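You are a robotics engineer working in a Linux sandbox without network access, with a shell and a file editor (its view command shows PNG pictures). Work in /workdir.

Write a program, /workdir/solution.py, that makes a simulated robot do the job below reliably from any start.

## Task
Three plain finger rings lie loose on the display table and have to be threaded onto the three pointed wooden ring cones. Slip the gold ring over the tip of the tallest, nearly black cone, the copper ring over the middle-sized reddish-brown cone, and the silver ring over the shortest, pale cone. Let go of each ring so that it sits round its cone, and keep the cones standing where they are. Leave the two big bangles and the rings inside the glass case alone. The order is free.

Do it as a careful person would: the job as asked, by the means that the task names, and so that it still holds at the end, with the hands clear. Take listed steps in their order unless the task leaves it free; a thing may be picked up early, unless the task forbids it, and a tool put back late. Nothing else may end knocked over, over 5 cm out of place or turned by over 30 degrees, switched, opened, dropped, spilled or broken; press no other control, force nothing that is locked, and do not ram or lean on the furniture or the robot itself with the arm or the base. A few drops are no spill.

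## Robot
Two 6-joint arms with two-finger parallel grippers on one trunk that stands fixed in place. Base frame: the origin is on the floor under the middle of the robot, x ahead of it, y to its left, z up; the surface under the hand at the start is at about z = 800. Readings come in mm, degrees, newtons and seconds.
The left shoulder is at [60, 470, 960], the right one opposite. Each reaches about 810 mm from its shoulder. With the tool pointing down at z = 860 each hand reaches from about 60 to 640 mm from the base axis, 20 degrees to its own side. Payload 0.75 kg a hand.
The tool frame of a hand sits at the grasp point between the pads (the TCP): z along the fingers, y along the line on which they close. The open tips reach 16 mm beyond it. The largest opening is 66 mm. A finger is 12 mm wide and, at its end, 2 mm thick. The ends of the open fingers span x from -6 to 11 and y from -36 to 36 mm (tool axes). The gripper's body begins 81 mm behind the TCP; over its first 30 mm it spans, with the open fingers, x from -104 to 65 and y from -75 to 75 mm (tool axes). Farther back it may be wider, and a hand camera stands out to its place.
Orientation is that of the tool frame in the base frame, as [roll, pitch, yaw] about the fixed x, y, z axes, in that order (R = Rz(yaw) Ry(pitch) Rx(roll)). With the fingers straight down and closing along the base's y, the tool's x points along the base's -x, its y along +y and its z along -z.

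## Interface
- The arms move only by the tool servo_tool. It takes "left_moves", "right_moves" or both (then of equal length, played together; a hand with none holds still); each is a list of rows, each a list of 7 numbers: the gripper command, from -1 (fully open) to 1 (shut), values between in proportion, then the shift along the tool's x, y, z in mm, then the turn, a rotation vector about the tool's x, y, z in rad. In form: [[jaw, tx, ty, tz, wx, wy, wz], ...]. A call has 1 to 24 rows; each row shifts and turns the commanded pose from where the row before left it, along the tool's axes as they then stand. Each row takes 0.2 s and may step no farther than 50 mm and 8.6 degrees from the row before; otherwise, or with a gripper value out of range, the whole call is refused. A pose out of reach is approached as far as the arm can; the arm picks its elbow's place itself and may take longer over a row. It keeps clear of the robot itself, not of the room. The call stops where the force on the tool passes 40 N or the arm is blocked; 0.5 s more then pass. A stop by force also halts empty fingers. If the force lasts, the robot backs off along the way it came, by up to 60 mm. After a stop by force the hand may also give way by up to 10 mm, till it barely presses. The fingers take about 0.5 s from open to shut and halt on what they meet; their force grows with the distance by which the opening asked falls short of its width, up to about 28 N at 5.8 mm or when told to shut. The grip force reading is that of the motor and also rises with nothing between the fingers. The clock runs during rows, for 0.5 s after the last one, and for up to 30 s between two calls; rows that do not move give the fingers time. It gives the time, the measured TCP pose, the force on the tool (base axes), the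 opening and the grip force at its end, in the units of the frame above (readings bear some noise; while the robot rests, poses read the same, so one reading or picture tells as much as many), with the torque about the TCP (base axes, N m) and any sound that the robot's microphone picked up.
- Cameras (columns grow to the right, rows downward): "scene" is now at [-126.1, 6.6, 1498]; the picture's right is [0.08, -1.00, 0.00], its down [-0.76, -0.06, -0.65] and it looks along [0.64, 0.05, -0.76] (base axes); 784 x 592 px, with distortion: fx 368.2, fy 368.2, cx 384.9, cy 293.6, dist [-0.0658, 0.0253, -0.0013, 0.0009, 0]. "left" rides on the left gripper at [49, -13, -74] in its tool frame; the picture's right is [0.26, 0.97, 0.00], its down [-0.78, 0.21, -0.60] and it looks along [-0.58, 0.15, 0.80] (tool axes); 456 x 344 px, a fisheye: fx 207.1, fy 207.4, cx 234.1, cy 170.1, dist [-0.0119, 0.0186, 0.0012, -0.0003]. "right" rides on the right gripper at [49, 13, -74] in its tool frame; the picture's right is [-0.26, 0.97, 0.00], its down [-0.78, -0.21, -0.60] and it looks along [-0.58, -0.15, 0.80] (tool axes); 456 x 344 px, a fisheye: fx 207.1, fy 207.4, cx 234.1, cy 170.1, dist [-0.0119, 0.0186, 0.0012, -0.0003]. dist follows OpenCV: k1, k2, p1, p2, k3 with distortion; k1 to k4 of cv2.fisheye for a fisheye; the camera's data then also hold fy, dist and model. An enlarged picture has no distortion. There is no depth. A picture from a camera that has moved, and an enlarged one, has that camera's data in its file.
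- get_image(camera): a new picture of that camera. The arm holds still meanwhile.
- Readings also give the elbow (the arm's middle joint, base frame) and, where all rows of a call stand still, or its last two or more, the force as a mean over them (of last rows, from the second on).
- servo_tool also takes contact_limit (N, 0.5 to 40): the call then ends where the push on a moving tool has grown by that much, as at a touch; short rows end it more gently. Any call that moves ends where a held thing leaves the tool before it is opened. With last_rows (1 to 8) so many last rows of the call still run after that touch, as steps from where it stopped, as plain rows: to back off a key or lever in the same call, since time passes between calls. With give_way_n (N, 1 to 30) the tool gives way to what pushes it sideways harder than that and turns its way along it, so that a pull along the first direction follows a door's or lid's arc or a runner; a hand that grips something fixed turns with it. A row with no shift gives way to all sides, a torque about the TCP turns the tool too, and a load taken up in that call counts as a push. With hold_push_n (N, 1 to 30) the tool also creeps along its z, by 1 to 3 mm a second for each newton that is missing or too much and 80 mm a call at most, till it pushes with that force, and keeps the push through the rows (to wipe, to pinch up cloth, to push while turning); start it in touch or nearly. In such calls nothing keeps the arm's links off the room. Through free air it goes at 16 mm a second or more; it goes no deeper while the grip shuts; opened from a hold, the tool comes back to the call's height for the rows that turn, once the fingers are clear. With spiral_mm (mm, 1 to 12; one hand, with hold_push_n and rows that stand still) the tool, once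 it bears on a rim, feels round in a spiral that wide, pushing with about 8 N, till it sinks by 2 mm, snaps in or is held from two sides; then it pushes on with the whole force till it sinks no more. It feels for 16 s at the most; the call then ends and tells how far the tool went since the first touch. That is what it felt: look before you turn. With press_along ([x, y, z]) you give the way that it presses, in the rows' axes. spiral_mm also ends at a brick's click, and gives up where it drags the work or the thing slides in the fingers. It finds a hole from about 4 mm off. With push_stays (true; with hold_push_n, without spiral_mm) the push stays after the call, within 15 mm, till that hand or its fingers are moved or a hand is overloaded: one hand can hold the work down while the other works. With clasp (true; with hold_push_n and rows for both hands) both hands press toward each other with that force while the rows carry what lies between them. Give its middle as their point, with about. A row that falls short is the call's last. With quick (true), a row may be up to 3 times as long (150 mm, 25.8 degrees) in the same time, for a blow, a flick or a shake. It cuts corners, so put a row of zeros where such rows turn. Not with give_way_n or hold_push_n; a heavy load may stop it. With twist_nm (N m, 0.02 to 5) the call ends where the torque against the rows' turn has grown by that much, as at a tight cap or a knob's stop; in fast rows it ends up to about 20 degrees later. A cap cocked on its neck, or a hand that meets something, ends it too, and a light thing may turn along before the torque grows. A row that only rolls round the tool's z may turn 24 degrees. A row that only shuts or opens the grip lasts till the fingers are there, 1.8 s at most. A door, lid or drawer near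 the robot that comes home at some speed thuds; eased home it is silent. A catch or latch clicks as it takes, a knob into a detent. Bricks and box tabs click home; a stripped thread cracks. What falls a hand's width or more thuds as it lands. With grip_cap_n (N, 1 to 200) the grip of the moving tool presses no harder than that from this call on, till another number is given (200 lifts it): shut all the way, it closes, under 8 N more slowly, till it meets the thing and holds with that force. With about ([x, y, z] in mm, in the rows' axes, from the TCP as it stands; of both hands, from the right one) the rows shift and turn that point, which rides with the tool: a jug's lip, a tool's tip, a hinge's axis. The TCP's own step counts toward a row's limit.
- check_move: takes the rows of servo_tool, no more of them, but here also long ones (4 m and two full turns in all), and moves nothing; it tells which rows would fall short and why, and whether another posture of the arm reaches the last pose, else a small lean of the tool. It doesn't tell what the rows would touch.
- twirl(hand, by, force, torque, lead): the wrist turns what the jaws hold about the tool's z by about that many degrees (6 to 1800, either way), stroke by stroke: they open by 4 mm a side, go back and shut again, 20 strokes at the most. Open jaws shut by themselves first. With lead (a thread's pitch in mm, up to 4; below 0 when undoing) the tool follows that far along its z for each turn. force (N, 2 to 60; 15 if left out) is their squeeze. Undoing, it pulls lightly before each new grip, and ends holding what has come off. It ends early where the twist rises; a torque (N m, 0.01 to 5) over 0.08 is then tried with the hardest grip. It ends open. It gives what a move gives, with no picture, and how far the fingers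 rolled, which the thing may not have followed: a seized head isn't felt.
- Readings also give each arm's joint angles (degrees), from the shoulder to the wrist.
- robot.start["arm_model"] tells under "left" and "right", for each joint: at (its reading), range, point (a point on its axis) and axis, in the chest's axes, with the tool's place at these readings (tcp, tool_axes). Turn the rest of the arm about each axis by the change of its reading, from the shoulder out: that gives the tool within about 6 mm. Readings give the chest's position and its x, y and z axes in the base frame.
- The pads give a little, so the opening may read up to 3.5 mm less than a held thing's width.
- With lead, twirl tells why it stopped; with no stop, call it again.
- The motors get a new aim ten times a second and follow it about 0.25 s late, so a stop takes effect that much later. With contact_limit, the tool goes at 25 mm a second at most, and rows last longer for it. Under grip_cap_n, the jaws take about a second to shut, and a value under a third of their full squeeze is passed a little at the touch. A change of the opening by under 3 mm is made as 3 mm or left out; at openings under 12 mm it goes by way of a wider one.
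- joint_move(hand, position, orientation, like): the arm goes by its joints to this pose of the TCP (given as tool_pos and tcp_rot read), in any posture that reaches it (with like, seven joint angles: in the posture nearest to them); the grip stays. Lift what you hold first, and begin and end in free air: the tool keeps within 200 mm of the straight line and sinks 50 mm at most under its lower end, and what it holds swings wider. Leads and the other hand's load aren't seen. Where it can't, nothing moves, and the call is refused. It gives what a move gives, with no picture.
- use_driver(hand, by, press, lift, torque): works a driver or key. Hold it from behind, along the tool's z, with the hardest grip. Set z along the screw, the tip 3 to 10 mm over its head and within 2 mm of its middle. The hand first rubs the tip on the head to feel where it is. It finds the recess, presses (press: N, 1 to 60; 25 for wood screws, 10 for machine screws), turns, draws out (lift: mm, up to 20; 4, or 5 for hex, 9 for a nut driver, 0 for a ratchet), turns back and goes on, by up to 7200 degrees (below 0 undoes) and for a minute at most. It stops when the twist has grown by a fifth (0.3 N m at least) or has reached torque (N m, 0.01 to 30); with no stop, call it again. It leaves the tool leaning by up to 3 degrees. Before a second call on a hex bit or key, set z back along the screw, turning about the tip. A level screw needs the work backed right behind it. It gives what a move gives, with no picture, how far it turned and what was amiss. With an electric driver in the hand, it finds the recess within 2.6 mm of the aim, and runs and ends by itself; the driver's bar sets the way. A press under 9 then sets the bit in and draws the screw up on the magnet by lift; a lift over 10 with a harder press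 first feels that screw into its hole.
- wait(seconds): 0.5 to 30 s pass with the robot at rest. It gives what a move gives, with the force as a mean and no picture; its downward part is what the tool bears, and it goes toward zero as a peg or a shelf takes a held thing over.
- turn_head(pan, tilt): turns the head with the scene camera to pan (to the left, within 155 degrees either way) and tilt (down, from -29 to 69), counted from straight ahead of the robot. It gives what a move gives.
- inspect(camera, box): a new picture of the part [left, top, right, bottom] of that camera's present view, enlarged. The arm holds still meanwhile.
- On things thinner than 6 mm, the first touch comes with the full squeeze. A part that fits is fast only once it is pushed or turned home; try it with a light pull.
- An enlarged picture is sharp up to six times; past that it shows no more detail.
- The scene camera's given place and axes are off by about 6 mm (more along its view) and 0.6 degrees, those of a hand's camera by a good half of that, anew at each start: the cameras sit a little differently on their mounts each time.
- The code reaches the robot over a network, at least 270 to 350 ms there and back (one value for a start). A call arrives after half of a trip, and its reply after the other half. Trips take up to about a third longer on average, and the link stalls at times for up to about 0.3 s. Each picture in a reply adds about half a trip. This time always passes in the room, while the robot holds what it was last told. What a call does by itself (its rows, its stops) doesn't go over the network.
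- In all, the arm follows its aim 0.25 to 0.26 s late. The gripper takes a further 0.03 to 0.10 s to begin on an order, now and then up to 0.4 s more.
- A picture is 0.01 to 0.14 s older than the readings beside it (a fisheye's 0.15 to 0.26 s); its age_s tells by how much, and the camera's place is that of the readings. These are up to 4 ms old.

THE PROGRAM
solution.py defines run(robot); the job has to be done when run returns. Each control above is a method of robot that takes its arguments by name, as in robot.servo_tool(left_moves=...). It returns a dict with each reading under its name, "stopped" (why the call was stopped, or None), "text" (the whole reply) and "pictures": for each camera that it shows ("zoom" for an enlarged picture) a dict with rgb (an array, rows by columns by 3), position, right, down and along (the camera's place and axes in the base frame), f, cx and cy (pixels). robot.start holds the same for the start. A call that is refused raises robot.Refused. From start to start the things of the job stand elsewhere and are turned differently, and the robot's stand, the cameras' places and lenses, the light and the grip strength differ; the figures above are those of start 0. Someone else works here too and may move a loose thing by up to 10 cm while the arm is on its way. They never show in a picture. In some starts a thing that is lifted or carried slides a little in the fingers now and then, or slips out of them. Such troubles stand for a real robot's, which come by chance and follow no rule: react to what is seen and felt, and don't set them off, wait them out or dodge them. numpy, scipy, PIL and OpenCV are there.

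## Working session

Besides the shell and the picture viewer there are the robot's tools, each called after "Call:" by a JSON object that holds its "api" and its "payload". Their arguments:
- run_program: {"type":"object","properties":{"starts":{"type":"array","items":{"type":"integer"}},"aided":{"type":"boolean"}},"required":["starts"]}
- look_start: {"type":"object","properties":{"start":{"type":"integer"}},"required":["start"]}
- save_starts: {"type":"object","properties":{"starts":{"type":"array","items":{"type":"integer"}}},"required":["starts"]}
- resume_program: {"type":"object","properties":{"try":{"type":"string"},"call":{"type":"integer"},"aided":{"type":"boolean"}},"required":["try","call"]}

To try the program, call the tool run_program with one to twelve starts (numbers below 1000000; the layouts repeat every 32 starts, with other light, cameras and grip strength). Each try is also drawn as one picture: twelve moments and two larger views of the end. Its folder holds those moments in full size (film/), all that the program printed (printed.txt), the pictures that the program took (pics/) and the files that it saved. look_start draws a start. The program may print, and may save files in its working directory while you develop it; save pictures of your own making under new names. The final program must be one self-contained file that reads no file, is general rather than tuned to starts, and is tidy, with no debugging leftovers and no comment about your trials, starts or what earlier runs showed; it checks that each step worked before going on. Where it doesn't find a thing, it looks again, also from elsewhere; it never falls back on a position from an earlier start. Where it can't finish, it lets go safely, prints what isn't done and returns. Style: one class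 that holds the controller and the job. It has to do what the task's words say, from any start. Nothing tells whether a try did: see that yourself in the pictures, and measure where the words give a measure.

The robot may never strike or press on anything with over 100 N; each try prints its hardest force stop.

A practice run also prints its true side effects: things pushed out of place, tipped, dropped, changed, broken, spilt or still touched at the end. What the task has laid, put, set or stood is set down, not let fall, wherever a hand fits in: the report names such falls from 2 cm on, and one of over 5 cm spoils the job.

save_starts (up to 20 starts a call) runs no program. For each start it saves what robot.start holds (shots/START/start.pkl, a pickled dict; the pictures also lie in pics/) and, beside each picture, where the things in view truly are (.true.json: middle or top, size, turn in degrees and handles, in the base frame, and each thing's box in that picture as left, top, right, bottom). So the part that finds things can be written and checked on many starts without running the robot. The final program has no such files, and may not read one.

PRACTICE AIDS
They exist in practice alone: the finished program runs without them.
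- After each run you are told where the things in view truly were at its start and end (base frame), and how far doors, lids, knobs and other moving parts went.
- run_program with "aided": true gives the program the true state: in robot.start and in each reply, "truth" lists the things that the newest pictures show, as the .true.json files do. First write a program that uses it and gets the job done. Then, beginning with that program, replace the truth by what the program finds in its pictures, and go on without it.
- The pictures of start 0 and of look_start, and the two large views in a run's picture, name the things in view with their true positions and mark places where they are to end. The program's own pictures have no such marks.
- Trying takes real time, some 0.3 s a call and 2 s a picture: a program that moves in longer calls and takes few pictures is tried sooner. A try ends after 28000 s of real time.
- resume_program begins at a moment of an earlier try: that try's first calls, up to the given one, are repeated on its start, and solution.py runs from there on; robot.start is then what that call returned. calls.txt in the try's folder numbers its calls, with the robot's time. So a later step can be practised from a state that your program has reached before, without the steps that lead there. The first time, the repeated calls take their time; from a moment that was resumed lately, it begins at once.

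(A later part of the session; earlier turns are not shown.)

```bash
cd /workdir && cp src/main.py solution.py && awk 'length>100{print FILENAME": "FNR}' solution.py; wc -l solution.py; sed -n 1,520p solution.py
```

```text
994 solution.py
"""Threads three finger rings onto their display cones.

The head camera finds the rings and cones. The hand camera then measures each
one against the fingertips by fitting its known outline to the picture's edges.
Lengths are in mm. A pose is [x, y, z, a, b]: a point on a round thing's axis
(a ring's top, a cone's foot) and the axis direction (a, b, 1).
"""
from types import SimpleNamespace

import cv2
import numpy as np
from scipy.spatial.transform import Rotation

# The things of the job.
TABLE_Z = 800.0
RING_INNER, RING_OUTER, RING_HEIGHT = 8.45, 9.83, 5.0
CONE_FOOT, CONE_TIP, CONE_FACETS = 17.0, 3.0, 14
CONE_HEIGHTS = {"silver": 50.0, "copper": 70.0, "gold": 85.0}
# How each metal tints what it mirrors: log of green/red and of blue/green.
METAL_TINTS = {"gold": (-0.18, -0.75), "copper": (-0.40, -0.53), "silver": (-0.01, -0.04)}

# The hand, in tool axes.
MAX_OPENING, WORK_OPENING = 66.0, 36.0
FIRM_SQUEEZE, LIGHT_SQUEEZE = 15.0, 4.0
GRIP = np.array([4.3, 0.0, 13.5])
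FINGER_CORNERS = np.array([[-9.5, 2.3, -9], [-0.5, -0.15, 16], [9.1, -0.1, 16],
                           [9.1, 2.3, 16], [12.25, 8.45, 1]])
HAND_BOXES = np.array([  # corners of one half of it: the open finger (4), camera, rail, bracket
    [[-5, 18, 6], [12, 28, 16]], [[-9, 18, -6], [14, 37, 6]],
    [[-14, 19, -20], [17, 46, -6]], [[-26, 19, -81], [26, 54, -20]],
    [[36, -32, -111], [70, 32, -62]], [[-40, -75, -200], [40, 75, -81]],
    [[-104, -30, -200], [-40, 30, -81]]], float)

# The arms. A moving joint trails its command by sag + direction * friction.
JOINTS = [0, 1, 3, 4, 5, 6]
FRICTION = np.radians([0.12, 0.85, 0.35, 0.08, 0.25, 0.1])
LAG_DRIFT = np.radians([[0.15, 0.05], [0.45, 0.25], [0.35, 0.25],
                        [0.15, 0.04], [0.2, 0.1], [0.15, 0.05]])
LAG_NOISE = np.radians([0.1, 0.15, 0.2, 0.15, 0.2, 0.15])
ARM_LENGTH, WRIST_LENGTH, WRIST_REACH, LEAST_BEND = 606.0, 200.0, (190.0, 588.0), 0.28
TRAVEL_Z = TABLE_Z + 125.0
HANDOVER = np.array([350.0, 0.0, TABLE_Z + RING_HEIGHT])  # in easy reach of both hands
UP = np.array([0.0, 0.0, 1.0])

# How far a thing's distance from a camera may be off before it is measured.
HEAD_DOUBT, HAND_DOUBT = 35.0, 14.0

# How often a ring is tried in all, how often with one hold on it, and sought in vain.
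MAX_TRIES, MAX_TRIPS, MAX_SEARCHES = 10, 3, 3


def unit(v):
    return v / (np.linalg.norm(v, axis=-1, keepdims=True) + 1e-9)


def turn(vector):
    return Rotation.from_rotvec(vector).as_matrix()


def turn_vector(matrix):
    return Rotation.from_matrix(matrix).as_rotvec()


def tool_axes(heading, lean):
    """Fingers down, closing level, their tips leaning out toward the heading (rad)."""
    return turn(UP * heading) @ turn([0, -lean, 0]) @ np.diag([-1.0, 1.0, -1.0])


def at_height(point, z):
    return np.array([point[0], point[1], z])


def upright(point):
    return np.r_[point, 0.0, 0.0]


def axis_of(pose):
    return unit(np.concatenate([pose[..., 3:], np.ones_like(pose[..., :1])], -1))


def grid(radius, step, first=0):
    """Pose changes that fill a disc in two neighbouring entries of the pose."""
    ticks = np.arange(-int(radius / step), int(radius / step) + 1) * step
    disc = np.stack(np.meshgrid(ticks, ticks), -1).reshape(-1, 2)
    disc = disc[np.linalg.norm(disc, axis=1) <= radius + step / 2]
    return np.pad(disc, ((0, 0), (first, 3 - first)))


def pieces(start, end, count):
    """A line cut into short pieces, each given by its two ends."""
    points = np.linspace(start, end, count + 1)
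    return np.stack([points[:-1], points[1:]], 1)


def round_outline(lines, radius, taper=0.0):
    """Returns a function that gives a round thing's outline for many poses at once.

    The ends of the lines are [radius, height, angle, limb]. Angles count from
    the side that faces the camera; limb is a share of the silhouette's angle.
    """
    parts = np.vstack([pieces(*line) for line in lines])
    middles = parts.mean(1, keepdims=True)
    r, h, angle, limb = np.moveaxis(middles + 0.1 * (parts - middles), -1, 0).astype(np.float32)

    def outline(view, poses):
        axis, eye = axis_of(poses), view.origin - poses[:, :3]
        above = (eye * axis).sum(1)
        aside = eye - above[:, None] * axis
        front = unit(aside)
        rim = (radius - taper * above) / (np.linalg.norm(aside, axis=1) + 1e-9)
        swing = angle + limb * np.arccos(np.clip(rim, -1, 0.9)).astype(np.float32)[:, None, None]
        local = np.stack(np.broadcast_arrays(r * np.cos(swing), r * np.sin(swing), h), -1)
        frame = np.stack([front, np.cross(axis, front), axis], 1)
        return (local.reshape(len(poses), -1, 3) @ frame + poses[:, None, :3]).reshape(local.shape)
    return outline


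def ring_outline(detail=12):
    return round_outline(
        [([RING_OUTER, 0, -np.pi, 0], [RING_OUTER, 0, np.pi, 0], 4 * detail),
         ([RING_INNER, 0, -np.pi, 0], [RING_INNER, 0, np.pi, 0], 4 * detail),
         ([RING_OUTER, -RING_HEIGHT, 0, -0.7], [RING_OUTER, -RING_HEIGHT, 0, 0.7], detail)],
        RING_OUTER)


def cone_outline(height, detail=12):
    """The cone as a smooth one, a little inside the corners of its facets."""
    foot, tip = 0.988 * CONE_FOOT, 0.988 * CONE_TIP
    lines = [([foot, 0, 0, -1], [foot, 0, 0, 1], 3 * detail),
             ([tip, height, -np.pi, 0], [tip, height, np.pi, 0], detail)]
    lines += [([foot, 0, 0, side], [tip, height, 0, side], 2 * detail) for side in (-1, 1)]
    return round_outline(lines, foot, (foot - tip) / height)


def rigid_outline(parts):
    def outline(_, poses):
        turns = turn(np.cross(UP, axis_of(poses)))
        return np.einsum("nij,pkj->npki", turns, parts) + poses[:, None, None, :3]
    return outline


def finger_outline(opening):
    corners = FINGER_CORNERS + [0, opening / 2, 0] - GRIP
    finger = np.vstack([pieces(corners[i], corners[i + 1], 12)[1:-1] for i in (0, 1, 3)])
    return rigid_outline(np.vstack([finger, finger * [1, -1, 1]]))


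def behind_ring(view, points, ring):
    """Which of the points the ring's band hides."""
    rays, axis = points - view.origin, axis_of(ring)
    rims = ring[:3] - view.origin - np.outer([0, RING_HEIGHT], axis)
    radii = [np.linalg.norm(rays * (rim @ axis / (rays @ axis))[:, None] - rim, axis=1)
             for rim in rims]
    return (np.min(radii, 0) < RING_OUTER + 0.7) & (np.max(radii, 0) > RING_INNER - 0.7)


def facet_outline(view, pose, height, phase, ring):
    """The exact outline of a faceted cone near this pose, without what the ring hides."""
    angles = (np.arange(CONE_FACETS + 1) + phase) * 2 * np.pi / CONE_FACETS
    spokes = np.c_[np.cos(angles), np.sin(angles), 0 * angles]
    foot, tip = spokes * CONE_FOOT, spokes * CONE_TIP + UP * height
    tilt = turn(np.cross(UP, axis_of(pose)))
    normals = np.cross(foot[1:] - foot[:-1], tip[1:] - foot[1:])
    facing = (normals * ((view.origin - pose[:3]) @ tilt - foot[1:])).sum(1) > 0
    parts = np.vstack(
        [pieces(tip[k], tip[k + 1], 2) for k in range(CONE_FACETS)]
        + [pieces(foot[k], foot[k + 1], 8) for k in np.flatnonzero(facing)]
        + [pieces(foot[k], tip[k], 36) for k in np.flatnonzero(facing != np.roll(facing, 1))])
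    return rigid_outline(parts[~behind_ring(view, parts.mean(1) @ tilt.T + pose[:3], ring)])


def picture_axes(picture):
    return np.array([picture["right"], picture["down"], picture["along"]])


def vivid(colours):
    """Doubles the differences in hue, which shadows leave alone."""
    return 2 * colours - colours.mean(-1, keepdims=True)


def make_view(picture, origin, axes):
    rgb = cv2.GaussianBlur(picture["rgb"].astype(np.float32), (0, 0), 1.0)
    dy, dx = np.gradient(vivid(np.log(rgb + 20)), axis=(0, 1))
    edges = np.dstack([(dx * dx - dy * dy).sum(2), (2 * dx * dy).sum(2),
                       (dx * dx + dy * dy).sum(2)])
    return SimpleNamespace(rgb=rgb, edges=edges, origin=origin, axes=axes, f=picture["f"],
                           centre=np.array([picture["cx"], picture["cy"]]))


def project(view, points):
    local = (points.reshape(-1, 3) - view.origin) @ view.axes.T
    return (view.centre + view.f * local[:, :2] / local[:, 2:]).reshape(*points.shape[:-1], 2)


def pixels_per_mm(view, point):
    return view.f / ((point[:3] - view.origin) @ view.axes[2])


def sample(image, pixels):
    return cv2.remap(image, pixels.astype(np.float32), None, cv2.INTER_LINEAR,
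                     borderMode=cv2.BORDER_REPLICATE)


def trace(view, outline, poses):
    """The outline's points and normals in the picture, for each pose."""
    ends = project(view, outline(view, np.atleast_2d(poses)))
    first, second = ends[:, :, 0], ends[:, :, 1]
    return (first + second) / 2, unit(second - first)[..., ::-1] * [1, -1]


def agreement(view, outline, poses, blur):
    """For each pose, how well the edges within about blur mm run along the outline."""
    sigma = max(0.5, blur * pixels_per_mm(view, poses.mean(0)))
    edges = cv2.GaussianBlur(view.edges, (0, 0), sigma)
    field = edges[..., :2] / (edges[..., 2:] + 6e-4 / (1 + sigma))
    field[[0, -1]] = field[:, [0, -1]] = 0
    scores = []
    for batch in np.array_split(poses, len(poses) // 1000 + 1):
        points, normals = trace(view, outline, batch)
        found, nx, ny = sample(field, points), normals[..., 0], normals[..., 1]
        scores.append((found[..., 0] * (nx * nx - ny * ny) + found[..., 1] * 2 * nx * ny).mean(1))
    return np.concatenate(scores)


def varied(view, pose, changes, depth=0.0):
    """The changed poses, each also up to depth nearer to the camera and farther from it."""
    sight = pose[:3] - view.origin
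    steps = int(np.ceil(depth / (0.025 * np.linalg.norm(sight))))
    return np.vstack([pose + changes + upright(shift * unit(sight))
                      for shift in np.linspace(-depth, depth, 2 * steps + 1)])


def likely_poses(view, outline, poses, blur, count, apart, least=-1.0):
    """Up to count of the poses, the best fitting first, no two of them closer than apart."""
    scores, found = agreement(view, outline, poses, blur), []
    while len(found) < count and scores.max() > least:
        found.append(poses[np.argmax(scores)])
        scores[np.linalg.norm((poses - found[-1]) * [1, 1, 1, 70, 70], axis=1) < apart] = -1
    return found


def search(view, outline, pose, changes, blur, depth=0.0):
    return likely_poses(view, outline, varied(view, pose, changes, depth), blur, 1, 0)[0]


def nearest_edges(view, points, normals, reach):
    """The strongest edge near each point along its normal, and how clear it is (0 to 1)."""
    offsets = np.arange(-reach - 1, reach + 1.01, 0.5)
    colours = sample(view.rgb, points[:, None] + offsets[:, None] * normals[:, None]) + 20
    colours = vivid(colours / colours.mean(1, keepdims=True))
    slope = np.linalg.norm(colours[:, 2:] - colours[:, :-2], axis=2)
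    peaks = (slope[:, 1:-1] > slope[:, :-2]) & (slope[:, 1:-1] >= slope[:, 2:])
    contrast = peaks * slope[:, 1:-1] / colours[:, 2:-2].mean(2)
    best = np.argmax(contrast * np.exp(-(offsets[2:-2] / reach) ** 2), axis=1)
    rows = np.arange(len(best))
    before, top, after = (slope[rows, best + k] for k in range(3))
    shift = 0.25 * (before - after) / np.minimum(before - 2 * top + after, -1e-6)
    offset = offsets[best + 2] + np.clip(shift, -0.25, 0.25)
    return points + offset[:, None] * normals, np.clip(contrast[rows, best] / 0.03 - 0.5, 0, 1)


def fit(view, outline, guess, spread, slack=0.5):
    """Fits the outline to the edges; returns its pose and the share that lies on edges."""
    pose, spread, scale = guess, np.array(spread) + 1e-6, pixels_per_mm(view, guess)
    for reach in np.maximum(2.0, scale * np.array([1.0, 0.8, 0.6, 0.4, 0.3])):
        points, normals = trace(view, outline, np.vstack([pose, pose + np.eye(5) * 1e-3]))
        edges, clarity = nearest_edges(view, points[0], normals[0], reach)
        misses = ((points - edges) * normals[0]).sum(2)
        miss, slopes = misses[0], (misses[1:] - misses[0]).T * spread / 1e-3
        step = np.zeros(5)
        for limit in reach * np.array([1, 0.5, 0.3, 0.3]):
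            weighted = slopes.T * clarity / (1 + ((miss + slopes @ step) / limit) ** 2) ** 2
            step = -np.linalg.solve(weighted @ slopes + np.eye(5),
                                    weighted @ miss + (pose - guess) / spread)
        pose = pose + step * spread
    return pose, np.mean(clarity * (np.abs(miss + slopes @ step) < slack * reach))


def best_fit(fits):
    return max(fits, key=lambda result: result[1])


def fit_ring(view, guess, radius, depth, tilt=0.0):
    """Fits from several first guesses, as the two edges of the thin rim are easily mixed up."""
    outline = ring_outline()
    near = varied(view, search(view, ring_outline(4), guess, grid(radius, 1.2), 0.6),
                  grid(2.1, 0.3), depth)
    return best_fit(fit(view, outline, pose, [3, 3, depth, tilt, tilt])
                    for pose in likely_poses(view, outline, near, 0.1, 6, 2.5))


def fit_cone(view, guess, height, radius, depth, tilt=0.0):
    """Fits from many first guesses, as facets and shadows look much like the cone's outline."""
    rough, outline = cone_outline(height, 5), cone_outline(height)
    coarse, fine = ((grid(span, step)[:, None] + grid(tilt, 1.3 * step / height, 3)).reshape(-1, 5)
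                    for span, step in ((radius, 1.8), (3, 1.0)))
    near = varied(view, upright(search(view, rough, guess, coarse, 0.8)[:3]), fine, depth)
    spread = [3, 3, depth, 0.02, 0.02]
    return best_fit(fit(view, outline, fit(view, outline, pose, spread)[0], spread)
                    for pose in likely_poses(view, rough, near, 0.4, 20, 4))


def fit_facets(view, pose, height, ring):
    """Refines a cone's pose, above all its distance, by finding how its facets are turned."""
    return best_fit(fit(view, facet_outline(view, pose, height, phase, ring), pose,
                        [3, 3, 3, 0.02, 0.02], 0.15) for phase in np.arange(0, 1, 0.1))[0]


def seen_at_height(view, pose, z):
    """Where the line of sight through the pose meets the height z."""
    sight = pose[:3] - view.origin
    return view.origin + sight * (z - view.origin[2]) / sight[2]


def ring_tint(view, pose):
    """The colour of a ring's outer wall against that of the table which it mirrors."""
    tones = []
    for radius, z in ((RING_OUTER, -RING_HEIGHT / 2), (RING_OUTER + 3, -RING_HEIGHT)):
        band = round_outline([([radius, z, -0.8, 0], [radius, z, 0.8, 0], 30)], RING_OUTER)
        tones.append(np.diff(np.log(sample(view.rgb, trace(view, band, pose)[0])[0] + 4)))
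    return np.median(tones[0] - tones[1], axis=0)


def ring_metal(view, pose):
    """The metal whose tint, paler or deeper, is nearest to the ring's, and how near."""
    tint, *typical = np.array([ring_tint(view, pose), *METAL_TINTS.values()]) * [1.4, 0.7]
    misses = [np.linalg.norm(tint - hue * np.clip(tint @ hue / (hue @ hue), 0.5, 2))
              for hue in typical]
    return min(zip(METAL_TINTS, misses), key=lambda item: item[1])


def lies_on_wood(view, pose):
    circle = round_outline([([16, -RING_HEIGHT, -np.pi, 0], [16, -RING_HEIGHT, np.pi, 0], 40)], 16)
    red, _, blue = sample(view.rgb, trace(view, circle, pose)[0])[0].T + 4
    return np.median(np.log(red / blue)) > 0.4


def mean_round(view, image, points, radius):
    sigma = radius * pixels_per_mm(view, points.mean(0))
    return sample(cv2.GaussianBlur(image, (0, 0), sigma), project(view, points)[None])[0]


def novelty(view, earlier, points):
    """How much edge the view shows round each point that an earlier view like it lacks."""
    now, before = np.sqrt(view.edges[..., 2]), np.sqrt(earlier.edges[..., 2])
    gain = np.maximum(now - cv2.dilate(before, np.ones((3, 3))), 0)
    return mean_round(view, gain, points, 5) * pixels_per_mm(view, points.mean(0))


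def glitter(view, points):
    """How much strong edges run all ways round each point, as they do on a standing ring."""
    strong = view.edges / (view.edges[..., 2:] + 0.3 / pixels_per_mm(view, points.mean(0)) ** 2)
    edges = mean_round(view, strong, points, 7)
    return edges[:, 2] - np.linalg.norm(edges[:, :2], axis=1)


def clutter_round(view, ring):
    """Places near a ring where the picture shows something other than the bare table."""
    offsets = grid(50, 3)[:, :3]
    points = at_height(ring, TABLE_Z) + offsets[np.linalg.norm(offsets, axis=1) > 18]
    tones = np.log(sample(view.rgb, project(view, points)[None])[0] + 10)
    tones -= np.median(tones, axis=0)
    return points[(np.ptp(tones, axis=1) > 0.3) | (tones.mean(1) < -0.9)]


def wrist_bend(wrist, axes):
    """The sine of the angle by which the hand hangs below the line of the forearm."""
    droop = np.arccos(min(np.linalg.norm(wrist) / ARM_LENGTH, 1))
    return turn(unit(np.cross(UP, wrist)) * (droop + np.pi / 2)) @ unit(wrist) @ axes[:, 2]


def clearance(grip, axes, balls):
    """The least gap between the hand and some balls, given as rows of x, y, z, radius."""
    balls = np.reshape(balls, (-1, 4))
    local = ((balls[:, :3] - grip) @ axes + GRIP)[:, None]
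    local[..., 1] = np.abs(local[..., 1])
    outside = np.maximum(HAND_BOXES[:, 0] - local, local - HAND_BOXES[:, 1])
    gaps = np.linalg.norm(np.maximum(outside, 0), axis=2) + np.minimum(outside.max(2), 0)
    return np.min(gaps - balls[:, 3:], initial=100.0)


class RingThreader:
    """The arm controller and the job. A step that fails raises RuntimeError."""

    def __init__(self, robot):
        self.robot = robot
        self.head = robot.start["pictures"]["scene"]
        self.arms = [self.describe_arm(name) for name in ("left", "right")]
        self.rings, self.cones, self.done = {}, {}, set()
        self.views, self.first_views = [], []
        self.load, self.empty_places, self.tries = None, [], dict.fromkeys(CONE_HEIGHTS, 0)
        self.read(robot.start)
        for arm in self.arms:
            self.reset_command(arm)
            arm.eye = (arm.lens["position"] - arm.grip) @ arm.axes
            arm.eye_axes = picture_axes(arm.lens) @ arm.axes

    # Kinematics.

    def describe_arm(self, name):
        start = self.robot.start
        model, chest = start["arm_model"][name], np.array(start["chest position"])
        return SimpleNamespace(
            name=name, lens=start["pictures"][name], shoulder=model["point"][1] + chest,
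            joint_points=(model["point"] + chest)[JOINTS],
            joint_axes=unit(np.array(model["axis"])[JOINTS]),
            model_angles=np.radians(model["at"])[JOINTS], model_tcp=model["tcp"] + chest,
            model_axes=turn(turn_vector(np.transpose(model["tool_axes"]))),
            lag=np.c_[np.zeros(6), FRICTION], opening=MAX_OPENING, tilt=np.zeros(3),
            squeeze=FIRM_SQUEEZE, offset=np.zeros(3), calibrated=False, parked=False)

    @staticmethod
    def forward(arm, angles):
        """The TCP, the tool's axes and the Jacobian at these joint angles."""
        rotation, shift, axes, points = np.eye(3), np.zeros(3), [], []
        for axis, point, angle in zip(arm.joint_axes, arm.joint_points, angles - arm.model_angles):
            axes.append(rotation @ axis)
            points.append(rotation @ point + shift)
            step = turn(axis * angle)
            rotation, shift = rotation @ step, shift + rotation @ (point - step @ point)
        tcp = rotation @ arm.model_tcp + shift
        return tcp, rotation @ arm.model_axes, np.hstack([np.cross(axes, tcp - points), axes]).T

    def inverse(self, arm, grip, axes, angles):
        """The joint angles near the given ones that bring the fingertips to this pose."""
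        for _ in range(30):
            tcp, now, jacobian = self.forward(arm, angles)
            error = np.r_[grip - axes @ GRIP - tcp, turn_vector(axes @ now.T)]
            if np.abs(error).max() < 1e-5:
                return angles
            step = np.linalg.solve(jacobian, error)
            angles = angles + step / max(1.0, np.abs(step).max() / 0.2)
        raise RuntimeError(f"the {arm.name} arm cannot reach {np.round(grip)}")

    def fine_step(self, arm, shift, least=0.0):
        """Joint steps for a small shift that leave the shoulder, which sticks the most, at rest."""
        jacobian, free, step = self.forward(arm, arm.angles)[2], [0, 2, 4], np.zeros(6)
        levers = (jacobian[:3] + np.cross(jacobian[3:].T, arm.axes @ GRIP).T)[:, free]
        turns = np.linalg.solve(levers, shift)
        step[free] = turns * (np.abs(turns) * np.linalg.norm(levers, axis=0) > least)
        return step

    @staticmethod
    def heading_to(arm, point):
        return np.arctan2(point[1] - arm.shoulder[1], point[0] - arm.shoulder[0])

    def tilt_error(self, arm, grip):
        """Turns the hand's axes as read into its true ones. It swings round with the arm."""
        return turn(turn(UP * self.heading_to(arm, grip)) @ arm.tilt)

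    # Moving.

    def read(self, reply):
        for arm in self.arms:
            axes = Rotation.from_euler("xyz", np.radians(reply[arm.name + "_tcp_rot"])).as_matrix()
            angles = np.radians(reply[arm.name + "_joint angles"])[JOINTS]
            arm.grip = reply[arm.name + "_tool_pos"] + axes @ GRIP
            arm.axes = self.tilt_error(arm, arm.grip) @ axes
            arm.width = reply[arm.name + "_width"]
            # The pose is read more finely than the joints, unless the elbow is nearly straight.
            arm.angles = self.inverse(arm, arm.grip, axes, angles) if angles[2] > 0.5 else angles

    def reset_command(self, arm):
        """Takes the command to be where the arm stands; the next move shows the true sag."""
        arm.command = arm.angles
        arm.lag_doubt = np.array([np.diag(drift ** 2) for drift in LAG_DRIFT * [3, 1]])

    def play(self, arm, commands):
        """Sends joint commands as rows of tool steps."""
        poses = [self.forward(arm, angles) for angles in [arm.command, *commands]]
        jaw = 1 - 2 * arm.opening / MAX_OPENING
        rows = [np.r_[jaw, (tcp - start) @ before, turn_vector(before.T @ axes)].tolist()
                for (start, before, _), (tcp, axes, _) in zip(poses, poses[1:])]
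        arm.parked = False
        for first in range(0, len(rows), 24):
            moves = {arm.name + "_moves": rows[first:first + 24]}
            reply = self.robot.servo_tool(**moves, grip_cap_n=arm.squeeze)
            self.read(reply)
            arm.command = commands[first:first + 24][-1]
            short = "out of reach" in reply["text"] or np.abs(arm.command - arm.angles).max() > 0.15
            if reply["stopped"] or short:
                self.reset_command(arm)
                raise RuntimeError(reply["stopped"] or f"the {arm.name} arm fell short")

    def follow(self, arm, path, learn=True):
        """Moves along a joint path, with each joint's command leading it by its lag."""
        start, anchor, way, commands = arm.angles, arm.angles, np.zeros(6), []
        for before, angles in zip([start, *path], path):
            moved = np.abs(angles - anchor) > 7e-4
            new_way = np.where(moved, np.sign(angles - anchor), way)
            lead = arm.lag[:, 0] + new_way * arm.lag[:, 1]
            if not commands or np.any(new_way[1:3] != way[1:3]):
                commands.append(before + lead)
            commands.append(angles + lead)
            anchor, way = np.where(moved, angles, anchor), new_way
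        self.play(arm, commands + commands[-1:] * 2)
        if learn:
            self.learn_lag(arm, way, np.abs(arm.angles - start)[1:3].max())

    def learn_lag(self, arm, way, travel):
        """One Kalman step per joint on its sag and friction, which drift with the posture."""
        for j, seen in enumerate(arm.command - arm.angles):
            doubt = arm.lag_doubt[j] + np.diag(LAG_DRIFT[j] ** 2) * min(travel + 0.02, 1)
            row = np.array([1, way[j]]) * abs(way[j])
            gain = doubt @ row / (row @ doubt @ row + LAG_NOISE[j] ** 2)
            arm.lag[j] += gain * (seen - row @ arm.lag[j])
            arm.lag_doubt[j] = doubt - np.outer(gain, row @ doubt)

    def glide(self, arm, goal, axes, pace=28.0, learn=True):
        """Takes the fingertips straight to the goal, easing in and out; pace is mm a row."""
        swing = turn_vector(axes @ arm.axes.T)
        rows = max(np.linalg.norm(goal - arm.grip) / pace, np.linalg.norm(swing) / 0.11)
        path = [arm.angles]
        for t in np.linspace(0, 1, int(1.5 * rows) + 3)[1:]:
            share = t * t * (3 - 2 * t)
            grip = arm.grip + share * (goal - arm.grip)
            as_read = self.tilt_error(arm, grip).T @ turn(swing * share) @ arm.axes
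            path.append(self.inverse(arm, grip, as_read, path[-1]))
        self.follow(arm, path[1:], learn)
```

```bash
cd /workdir && sed -n 520,1000p solution.py
```

```text
    def nudge(self, arm, goal, learn=True):
        step = self.fine_step(arm, goal - arm.grip, 0.5)
        self.follow(arm, [arm.angles + step / 2, arm.angles + step], learn)

    def hop(self, arm, goal):
        """Lifts a little, shifts over the goal and comes straight down on it."""
        lift, end = self.fine_step(arm, UP * 7), arm.angles + self.fine_step(arm, goal - arm.grip)
        # The waist always takes a run-up from the same side, which makes its lag repeat.
        aside = end + lift + [0.009, 0, 0, 0, 0, 0]
        path = [arm.angles + lift / 2, arm.angles + lift, aside, aside, end + lift]
        self.follow(arm, path + [end + lift * share for share in np.linspace(1, 0, 5)])

    def reach(self, arm, goal, axes, pace, tolerance):
        self.glide(arm, goal, axes, pace)
        for _ in range(4):
            miss = np.linalg.norm(goal - arm.grip)
            if miss < tolerance:
                break
            if miss > 5:
                self.glide(arm, goal, axes, 4)
            else:
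                self.nudge(arm, goal)

    def set_opening(self, arm, opening):
        arm.opening = opening
        self.play(arm, [arm.command] * 5)

    def rise(self, arm):
        if arm.grip[2] < TRAVEL_Z - 8:
            self.reach(arm, at_height(arm.grip, TRAVEL_Z), arm.axes, 10, 6)

    def travel(self, arm, goal, axes):
        """Goes to the goal above the cones, never winding the wrist up the long way."""
        self.rise(arm)
        if np.linalg.norm(turn_vector(axes @ arm.axes.T)) > 1.7:
            midway, lean = (arm.grip + goal) / 2, np.arcsin(np.linalg.norm(axes[:2, 2]))
            self.glide(arm, midway, tool_axes(self.heading_to(arm, midway), lean))
        self.glide(arm, goal, axes)

    def park(self):
        """Takes both hands to the sides, out of the head camera's and each other's way."""
        for arm in self.arms:
            if not arm.parked:
                self.travel(arm, arm.shoulder + [240, 0, 70], tool_axes(0, 0))
                arm.parked = True

    # Looking.

    def zoom(self, camera, lens, origin, axes, points, radius):
        """An enlarged view of what lies within the radius of one or more points."""
        local = (np.atleast_2d(points) - origin) @ axes.T
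        matrix = np.array([[lens["f"], 0, lens["cx"]],
                           [0, lens.get("fy", lens["f"]), lens["cy"]], [0, 0, 1]])
        model = cv2.fisheye if lens.get("model") == "fisheye" else cv2
        pixels = model.projectPoints(local[:, None], np.zeros(3), np.zeros(3), matrix,
                                     np.array(lens.get("dist", np.zeros(4)), float))[0][:, 0]
        margins = lens["f"] * radius / np.linalg.norm(local, axis=1, keepdims=True)
        low, high = (pixels - margins).min(0), (pixels + margins).max(0)
        size = np.array(lens["rgb"].shape[1::-1])
        half = min((high - low).max() / size[0], 1) * size / 2
        middle = np.clip((low + high) / 2, half, size - half)
        box = np.rint(np.r_[middle - half, middle + half]).astype(int).tolist()
        picture = self.robot.inspect(camera=camera, box=box)["pictures"]["zoom"]
        return make_view(picture, origin, axes)

    def head_view(self, point, radius):
        return self.zoom("scene", self.head, self.head["position"], picture_axes(self.head),
                         point, radius)

    def hand_view(self, arm, point, radius):
        return self.zoom(arm.name, arm.lens, arm.grip + arm.axes @ arm.eye,
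                         arm.eye_axes @ arm.axes.T, point, radius)

    def calibrate_camera(self, arm):
        """Measures where the hand camera truly sits by looking at the fingertips."""
        view = self.zoom(arm.name, arm.lens, arm.eye, arm.eye_axes, np.zeros(3), arm.width / 2 + 28)
        outline = finger_outline(arm.width)
        pose = search(view, outline, np.zeros(5), grid(10, 0.5), 0.3, 16)
        pose, support = fit(view, outline, pose, [5, 5, 5, 0, 0])
        if support > 0.7:
            arm.eye, arm.calibrated = arm.eye - pose[:3], True

    def level_by(self, arm, pose):
        """Learns the hand's tilt error from a thing on the table; returns where that is."""
        correction = np.cross(axis_of(pose), UP)
        arm.tilt = arm.tilt + correction @ turn(UP * self.heading_to(arm, arm.grip))
        arm.axes = turn(correction) @ arm.axes
        return arm.grip + turn(correction) @ (pose[:3] - arm.grip)

    def spot_cones(self, view, places, depth, tilt=0.0):
        """Notes the cones that the view shows at these places; their heights tell them apart."""
        typical = cone_outline(np.mean(list(CONE_HEIGHTS.values())), 3)
        for place in likely_poses(view, typical, places, 1.0, 5, 18, 0.35):
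            fits = {metal: fit_cone(view, place, height, 10, depth, tilt)
                    for metal, height in CONE_HEIGHTS.items()}
            metal, (pose, score) = max(fits.items(), key=lambda item: item[1][1])
            known = self.cones.get(metal)
            if score > (known.score if known else 0.72):
                place = seen_at_height(view, pose, TABLE_Z)
                self.cones[metal] = SimpleNamespace(
                    place=place, tip=place + UP * CONE_HEIGHTS[metal], score=score)

    def spot_rings(self, view, places, depth):
        """Notes the loose rings that the view shows at these places."""
        tips = [self.cones[metal].tip for metal in self.done]
        places = places + upright(UP * RING_HEIGHT)
        for guess in likely_poses(view, ring_outline(3), places, 1.0, 6, 18, 0.35):
            pose, support = fit_ring(view, guess, 2, depth)
            if any(np.linalg.norm(seen_at_height(view, pose, tip[2]) - tip) < 15 for tip in tips):
                continue
            metal, miss = ring_metal(view, pose)
            place = seen_at_height(view, pose, TABLE_Z + RING_HEIGHT)
            visits = sum(np.linalg.norm(place - empty) < 12 for empty in self.empty_places)
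            known, score = self.rings.get(metal), support - miss - 0.1 * visits
            if score > (known.score if known else 0.54) and lies_on_wood(view, pose):
                self.rings[metal] = SimpleNamespace(place=place, score=score, standing=False,
                                                    clutter=clutter_round(view, place))

    def spot_stray(self, view, earlier, places):
        """Takes something that is new on the table for a lost ring that stands on its edge."""
        points = places[::2, :3] + UP * RING_OUTER
        scores = novelty(view, earlier, points)
        for metal in self.done:
            behind_tip = seen_at_height(view, self.cones[metal].tip, TABLE_Z + RING_OUTER)
            scores[np.linalg.norm(points - behind_tip, axis=1) < 22] = 0
        for empty in self.empty_places:
            scores[np.linalg.norm(points - empty, axis=1) < 22] *= 0.75
        place, score = points[np.argmax(scores)], scores.max()
        for metal in set(CONE_HEIGHTS) - self.done:
            known = self.rings.get(metal)
            if score > (known.score if known else 0.14) and lies_on_wood(view, upright(place)):
                self.rings[metal] = SimpleNamespace(place=place, score=score, standing=True,
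                                                    clutter=clutter_round(view, place))

    def wears_ring(self, metal):
        foot, height = self.cones[metal].place, CONE_HEIGHTS[metal]
        view = self.head_view(foot + UP * height / 2, 90)
        tip = fit_cone(view, upright(foot), height, 25, HEAD_DOUBT)[0][:3] + UP * height
        ring, support = fit_ring(view, upright(tip + UP * RING_HEIGHT), 3, 15)
        aside = np.linalg.norm((seen_at_height(view, ring, tip[2] + RING_HEIGHT) - tip)[:2])
        return support > 0.65 and aside < RING_INNER - CONE_TIP and ring[2] > tip[2] - 20

    def next_metal(self):
        """The ring to work on: the one in the fingers, else the loose one tried least."""
        metals = [self.load.metal] if self.load else [
            metal for metal in CONE_HEIGHTS if metal in self.rings and metal in self.cones]
        return min((metal for metal in metals
                    if metal not in self.done and self.tries[metal] < MAX_TRIES),
                   key=self.tries.get, default=None)

    def finished(self):
        return len(self.done) == len(CONE_HEIGHTS)

    def sees_enough(self):
        return self.finished() or len(self.cones) == len(CONE_HEIGHTS) and self.next_metal()

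    def survey(self):
        """Finds everything anew, with the head camera and, if need be, with those on the hands."""
        self.park()
        if self.load and self.load.arm.width < 2:
            self.load = None
        self.rings, self.cones = {}, {}
        middles = [np.array([390, y, TABLE_Z]) for y in (-440, -220, 0, 220, 440)]
        areas = [upright(middle) + grid(215, 2) for middle in middles]
        self.views = [self.head_view(middle, 220) for middle in middles]
        self.first_views = self.first_views or self.views
        for view, places in zip(self.views, areas):
            self.spot_cones(view, places, HEAD_DOUBT)
        self.done = set(filter(self.wears_ring, self.cones))
        for view, places in zip(self.views, areas):
            self.spot_rings(view, places, HEAD_DOUBT)
        if self.load or self.sees_enough():
            return
        for arm in self.arms:
            self.sweep(arm)
        self.done = set(filter(self.wears_ring, self.cones))
        if not self.sees_enough():
            for view, earlier, places in zip(self.views, self.first_views, areas):
                self.spot_stray(view, earlier, places)

    def sweep(self, arm):
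        """Looks over this arm's half of the table with its hand camera for what is missing."""
        arm.opening = MAX_OPENING
        for x, y in ((330, 400), (330, 220), (330, 50), (440, 130), (470, 330)):
            if self.sees_enough():
                break
            middle = np.array([x, np.sign(arm.shoulder[1]) * y, TABLE_Z])
            self.travel(arm, middle + UP * 170, tool_axes(self.heading_to(arm, middle), 0.2))
            view, places = self.hand_view(arm, middle, 130), upright(middle) + grid(150, 2)
            self.spot_cones(view, places, HAND_DOUBT, 0.1)
            self.spot_rings(view, places, HAND_DOUBT)
        self.park()

    # Planning.

    def best_posture(self, arm, grip, lean, cones, clutter=()):
        """The cost and axes of the heading that is in reach and keeps clearest of things."""
        radii = np.r_[np.linspace(CONE_FOOT, CONE_TIP, 12)[:-1], RING_OUTER]
        balls = [[*(self.cones[metal].place + UP * z), radius] for metal in cones
                 for z, radius in zip(np.linspace(0, CONE_HEIGHTS[metal] - 3, 12), radii)]
        low_things = [[*(point + UP * 12), 2.0] for point in clutter]
        options = [(np.inf, None)]
        for twist in np.radians(np.arange(-120, 121, 10)):
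            axes = tool_axes(self.heading_to(arm, grip) + twist, lean)
            wrist = grip - axes @ (GRIP + UP * WRIST_LENGTH) - arm.shoulder
            spans = np.linalg.norm([wrist, wrist + UP * (TRAVEL_Z - grip[2])], axis=1)
            in_reach = WRIST_REACH[0] < spans.min() and spans.max() < WRIST_REACH[1]
            gap, bend = clearance(grip, axes, balls), wrist_bend(wrist, axes)
            if in_reach and gap > 2 and bend > LEAST_BEND:
                cost = (abs(twist) + 2 * lean + 6 * max(0, 0.5 - bend)
                        + 0.02 * max(0, 25 - gap) ** 2
                        + 0.2 * max(0, 8 - clearance(grip, axes, low_things))
                        + 3 * np.exp((spans.max() - WRIST_REACH[1]) / 8))
                options.append((cost, axes))
        return min(options, key=lambda option: option[0])

    def posture_at_cone(self, arm, metal, lean):
        """A strong lean costs extra here: the hand camera then sees the tip too flatly."""
        cost, axes = self.best_posture(arm, self.cones[metal].tip, lean, set(self.cones) - {metal})
        return cost + 10 * max(0, lean - 0.35), axes

    def plan(self, metal):
        """Picks an arm, and one lean for both ends of the trip so that the ring stays level.

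        It also tells whether the ring had better be laid down on the way and taken anew.
        """
        ring, options = self.rings[metal], []
        holds = [(arm, lean) for arm in self.arms for lean in np.radians(np.arange(0, 41, 5))]
        direct = [self.posture_at_cone(arm, metal, lean)[0] for arm, lean in holds]
        relayed = min(direct) + 2 + self.tries[metal]
        for (arm, lean), onward in zip(holds, direct):
            cost, axes = self.best_posture(arm, ring.place - UP * RING_HEIGHT / 2, lean,
                                           self.cones, ring.clutter)
            options.append((cost + min(onward, relayed), arm, lean, axes, relayed < onward))
        cost, *choice = min(options, key=lambda option: option[0])
        if np.isinf(cost):
            raise RuntimeError("neither hand gets at the ring or at its cone")
        return choice

    # The job.

    def sight_ring(self, arm, place, radius, standing=False):
        """The pose of the ring near this place, by the hand camera, and the view."""
        view = self.hand_view(arm, place, radius + 18)
        if standing:
            poses = upright(place) + grid(radius, 1)
            scores = glitter(view, poses[:, :3])
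            pose, found = poses[np.argmax(scores)], scores.max() > 0.125
        else:
            tilt = 0.1 if arm.grip[2] - place[2] < 40 else 0
            pose, support = fit_ring(view, upright(place), radius, min(radius, HAND_DOUBT), tilt)
            found = support > 0.55
        if not found:
            raise RuntimeError("the ring is not where it was seen")
        return pose, view

    def approach(self, arm, ring, axes):
        """Comes down over the ring in stages, measuring it anew at each."""
        place = ring.place + arm.offset
        arm.opening, arm.squeeze = WORK_OPENING, FIRM_SQUEEZE
        self.travel(arm, at_height(place, TRAVEL_Z), axes)
        for radius, height in ((40, 60), (16, 22)):
            if not arm.calibrated:
                self.calibrate_camera(arm)
            place = self.sight_ring(arm, place, radius, ring.standing)[0][:3]
            self.reach(arm, place + UP * height, axes, 10, 4)
        if not arm.calibrated:
            raise RuntimeError("the hand camera does not make out the fingertips")
        return self.sight_ring(arm, place, 10, ring.standing)

    def pick(self, metal):
        """Lifts the ring. One that stands on its edge is lifted only to be laid flat."""
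        arm, lean, axes, relay = self.plan(metal)
        ring = self.rings[metal]
        self.empty_places.append(ring.place)
        pose, view = self.approach(arm, ring, axes)
        if not ring.standing and ring_metal(view, pose)[0] not in {metal, *self.done}:
            raise RuntimeError(f"the ring between the fingers is not the {metal} one")
        self.empty_places.pop()
        if ring.standing:
            place = pose[:3]
            self.reach(arm, place, axes, 4, 2)
            self.glide(arm, place + UP * (RING_HEIGHT / 2 - RING_OUTER), axes, 2, learn=False)
            # Put down at another lean, it tips over.
            lean, relay = (lean + 0.45 if lean < 0.3 else 0), True
        else:
            place = self.level_by(arm, pose)
            self.straddle(arm, place, lean, axes)
        arm.offset = place - ring.place
        self.set_opening(arm, 0)
        by_faces = ring.standing and abs(arm.width - RING_HEIGHT) < 1.8
        if abs(arm.width - 2 * RING_OUTER) > 3 and not by_faces:
            self.set_opening(arm, WORK_OPENING)
            raise RuntimeError("the fingers missed the ring")
        self.load = SimpleNamespace(
            arm=arm, metal=metal, lean=lean, trips_left=0 if relay else MAX_TRIPS,
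            source=at_height(ring.place, TABLE_Z + RING_HEIGHT),
            top=UP @ arm.axes * RING_HEIGHT / 2, axis=UP @ arm.axes)
        self.rise(arm)

    def straddle(self, arm, place, lean, axes):
        """Sets the open fingertips lightly on the table, one on either side of the ring."""
        across, along = axes[:, 1], np.cross(UP, axes[:, 1])
        # A leaning fingertip reaches the table with one corner, so the ring goes nearer to that.
        shift = along * 4 * min(lean / 0.5, 1) + at_height(axes @ UP * RING_HEIGHT / 2, 0)
        drop = -(axes @ (FINGER_CORNERS[2] - GRIP))[2]
        to_stance = UP * (drop - RING_HEIGHT) - shift
        for _ in range(5):
            self.reach(arm, place + to_stance + UP * 10, axes, 4, 1.5)
            place = self.sight_ring(arm, place, 5)[0][:3]
            self.glide(arm, place + to_stance - UP, axes, 2, learn=False)
            for pushes in range(4):
                place = self.sight_ring(arm, place, 5)[0][:3]
                miss = arm.grip - place - to_stance
                if abs(miss @ along) > 2 or abs(miss @ across) > 4:
                    break
                if miss[2] < 1.2 + 0.6 * pushes:
                    return
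                self.nudge(arm, arm.grip - UP * (miss[2] + 1), learn=False)
        raise RuntimeError("the fingertips did not come down beside the ring")

    def sight_load(self, view):
        """The pose of the ring in the fingers, sought more widely if it has slid."""
        load, arm = self.load, self.load.arm
        top, axis = arm.grip + arm.axes @ load.top, arm.axes @ load.axis
        pose, support = fit_ring(view, np.r_[top, axis[:2] / axis[2]], 2, 3, 0.05)
        if support < 0.8:
            along = np.cross(UP, arm.axes[:, 1])[:2]
            fits = [fit_ring(view, np.r_[top, along * slope], 8, 8, 0.1)
                    for slope in np.tan(np.radians(np.arange(-36, 37, 9)))]
            pose, support = best_fit([(pose, support), *fits])
        if support < 0.55:
            raise RuntimeError("the ring does not sit properly in the fingers")
        load.top, load.axis = (pose[:3] - arm.grip) @ arm.axes, axis_of(pose) @ arm.axes
        load.lean = np.arctan2(-load.axis[0], -load.axis[2])
        return pose

    def sight_cone(self, arm, foot, height, radius):
        """The cone's pose, and where the held ring's underside is, counted from the cone's tip."""
        view = self.hand_view(arm, [foot, arm.grip], radius + 17)
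        ring = self.sight_load(view)
        cone, support = fit_cone(view, upright(foot), height, radius, min(radius, 10), 0.045)
        if support < 0.58:
            raise RuntimeError("the cone is not where it was seen")
        cone = fit_facets(view, cone, height, ring)
        offset = ring[:3] - axis_of(ring) * RING_HEIGHT - cone[:3] - axis_of(cone) * height
        # A ring that seems lower than the cone lets it sink is nearer to the camera than it seems.
        sight = ring[:3] - view.origin
        return cone, offset + sight * np.clip(-0.3 - offset[2], 0, 1.5) / sight[2]

    def threading_axes(self):
        """The hand's axes that hold the ring level over its cone, however it has slid."""
        load = self.load
        axes = self.posture_at_cone(load.arm, load.metal, load.lean)[1]
        if axes is None:
            load.trips_left = 0
            raise RuntimeError("the hand does not get at the cone with this hold")
        return turn(np.cross(axes @ load.axis, UP)) @ axes

    def thread(self):
        """Centres the held ring over its cone, lowers it until the cone bears it and lets go."""
        load, arm = self.load, self.load.arm
        height, foot = CONE_HEIGHTS[load.metal], self.cones[load.metal].place + arm.offset
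        load.trips_left -= 1
        self.sight_load(self.hand_view(arm, arm.grip, 26))
        self.travel(arm, at_height(foot, TRAVEL_Z), self.threading_axes())
        radius, drift = 30, np.zeros(3)
        for _ in range(16):
            held_at = load.top[2]
            cone, offset = self.sight_cone(arm, foot, height, radius)
            aside, gap = np.linalg.norm(offset[:2]), offset[2]
            borne = gap < (1.0 if load.top[2] < held_at - 0.6 else 0.4)
            slope = np.linalg.norm(arm.axes @ load.axis - axis_of(cone))
            level = slope < (0.06 if gap > 6 else 0.11)
            if borne and aside < 1.2 and level and np.linalg.norm(cone[3:]) < 0.017:
                self.let_go()
                return
            if gap > 2:
                foot = self.level_by(arm, cone)
            if aside > 6 or gap > 16 or not level:
                if gap < 6:
                    self.nudge(arm, arm.grip + UP * 8)
                axes, radius = self.threading_axes(), 10
                top = foot + UP * (height + RING_HEIGHT + max(10, gap / 3))
                self.reach(arm, top - axes @ load.top, axes, 6, 3)
                continue
            # In a light grip the ring slides up the fingers before it can tilt the cone.
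            arm.squeeze, radius = LIGHT_SQUEEZE, 5
            over_tip, half_out = gap <= 6 and aside <= 2.2, load.top[2] > 0
            if over_tip and half_out:
                self.nudge(arm, arm.grip - UP * (gap + 2), learn=False)
            else:
                goal = arm.grip - offset + UP * (-1.5 if over_tip else 3.5)
                self.hop(arm, goal - drift)
                drift += 0.3 * at_height(arm.grip - goal, 0)
        raise RuntimeError("the ring does not come to rest over the tip")

    def free_spot(self):
        """A bare spot for the held ring, if need be its old place, and the hand's axes there."""
        load = self.load
        spots = [HANDOVER + shift for shift in sorted(grid(120, 15)[:, :3], key=np.linalg.norm)]
        overview = self.views[len(self.views) // 2]
        bare = [spot for spot in spots if not len(clutter_round(overview, spot))
                and all(np.linalg.norm(spot - thing.place) > 70
                        for thing in (*self.cones.values(), *self.rings.values()))]
        for spot in [*bare, load.source]:
            axes = self.best_posture(load.arm, spot, np.clip(load.lean, 0, 0.7), self.cones)[1]
            if axes is not None:
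                return spot, axes
        raise RuntimeError("there is no free spot for the ring")

    def put_down(self):
        """Lowers the held ring until the table stops the hand, and lets go."""
        load, arm = self.load, self.load.arm
        spot, axes = self.free_spot()
        goal = spot + arm.offset - axes @ load.top
        self.travel(arm, at_height(goal, TRAVEL_Z), axes)
        self.reach(arm, goal + UP * 14, axes, 10, 3)
        trails = []
        for height in range(9, -22, -3):
            self.glide(arm, goal + UP * height, axes, 3, learn=False)
            trails.append(arm.grip[2] - goal[2] - height)
            if trails[-1] > min(trails) + 4.5:
                break
        if arm.width < RING_OUTER:
            # Held by its faces, the ring is still on its edge: one finger pushes it over.
            self.set_opening(arm, WORK_OPENING)
            self.glide(arm, arm.grip + axes[:, 1] * 28 + UP * 12, axes, 4)
        self.let_go()

    def let_go(self):
        arm, self.load = self.load.arm, None
        self.set_opening(arm, WORK_OPENING)
        self.rise(arm)

    def advance(self, metal):
        """Takes this ring as far toward its cone as it can go in one trip."""
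        self.tries[metal] += 1
        if not self.load:
            self.pick(metal)
        if self.load.trips_left and metal in self.cones:
            self.thread()
        else:
            self.put_down()

    def attempt(self, step, *arguments):
        """Runs a step and tells whether it worked."""
        try:
            step(*arguments)
            return True
        except (RuntimeError, ValueError, self.robot.Refused) as trouble:
            print(f"Trouble: {trouble}.")
            return False

    def run(self):
        self.robot.turn_head(pan=0, tilt=55)
        self.head = self.robot.get_image(camera="scene")["pictures"]["scene"]
        fruitless = 0
        while fruitless < MAX_SEARCHES and not self.finished():
            if self.attempt(self.survey) and self.next_metal():
                self.attempt(self.advance, self.next_metal())
            else:
                fruitless, self.empty_places = fruitless + 1, []
        for _ in range(MAX_TRIPS):
            if self.load:
                self.attempt(self.put_down)
        self.attempt(self.park)
        for metal in CONE_HEIGHTS:
            print(f"Done: the {metal} ring is on its cone." if metal in self.done
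                  else f"Not done: the {metal} ring is not on its cone.")


def run(robot):
    RingThreader(robot).run()
```

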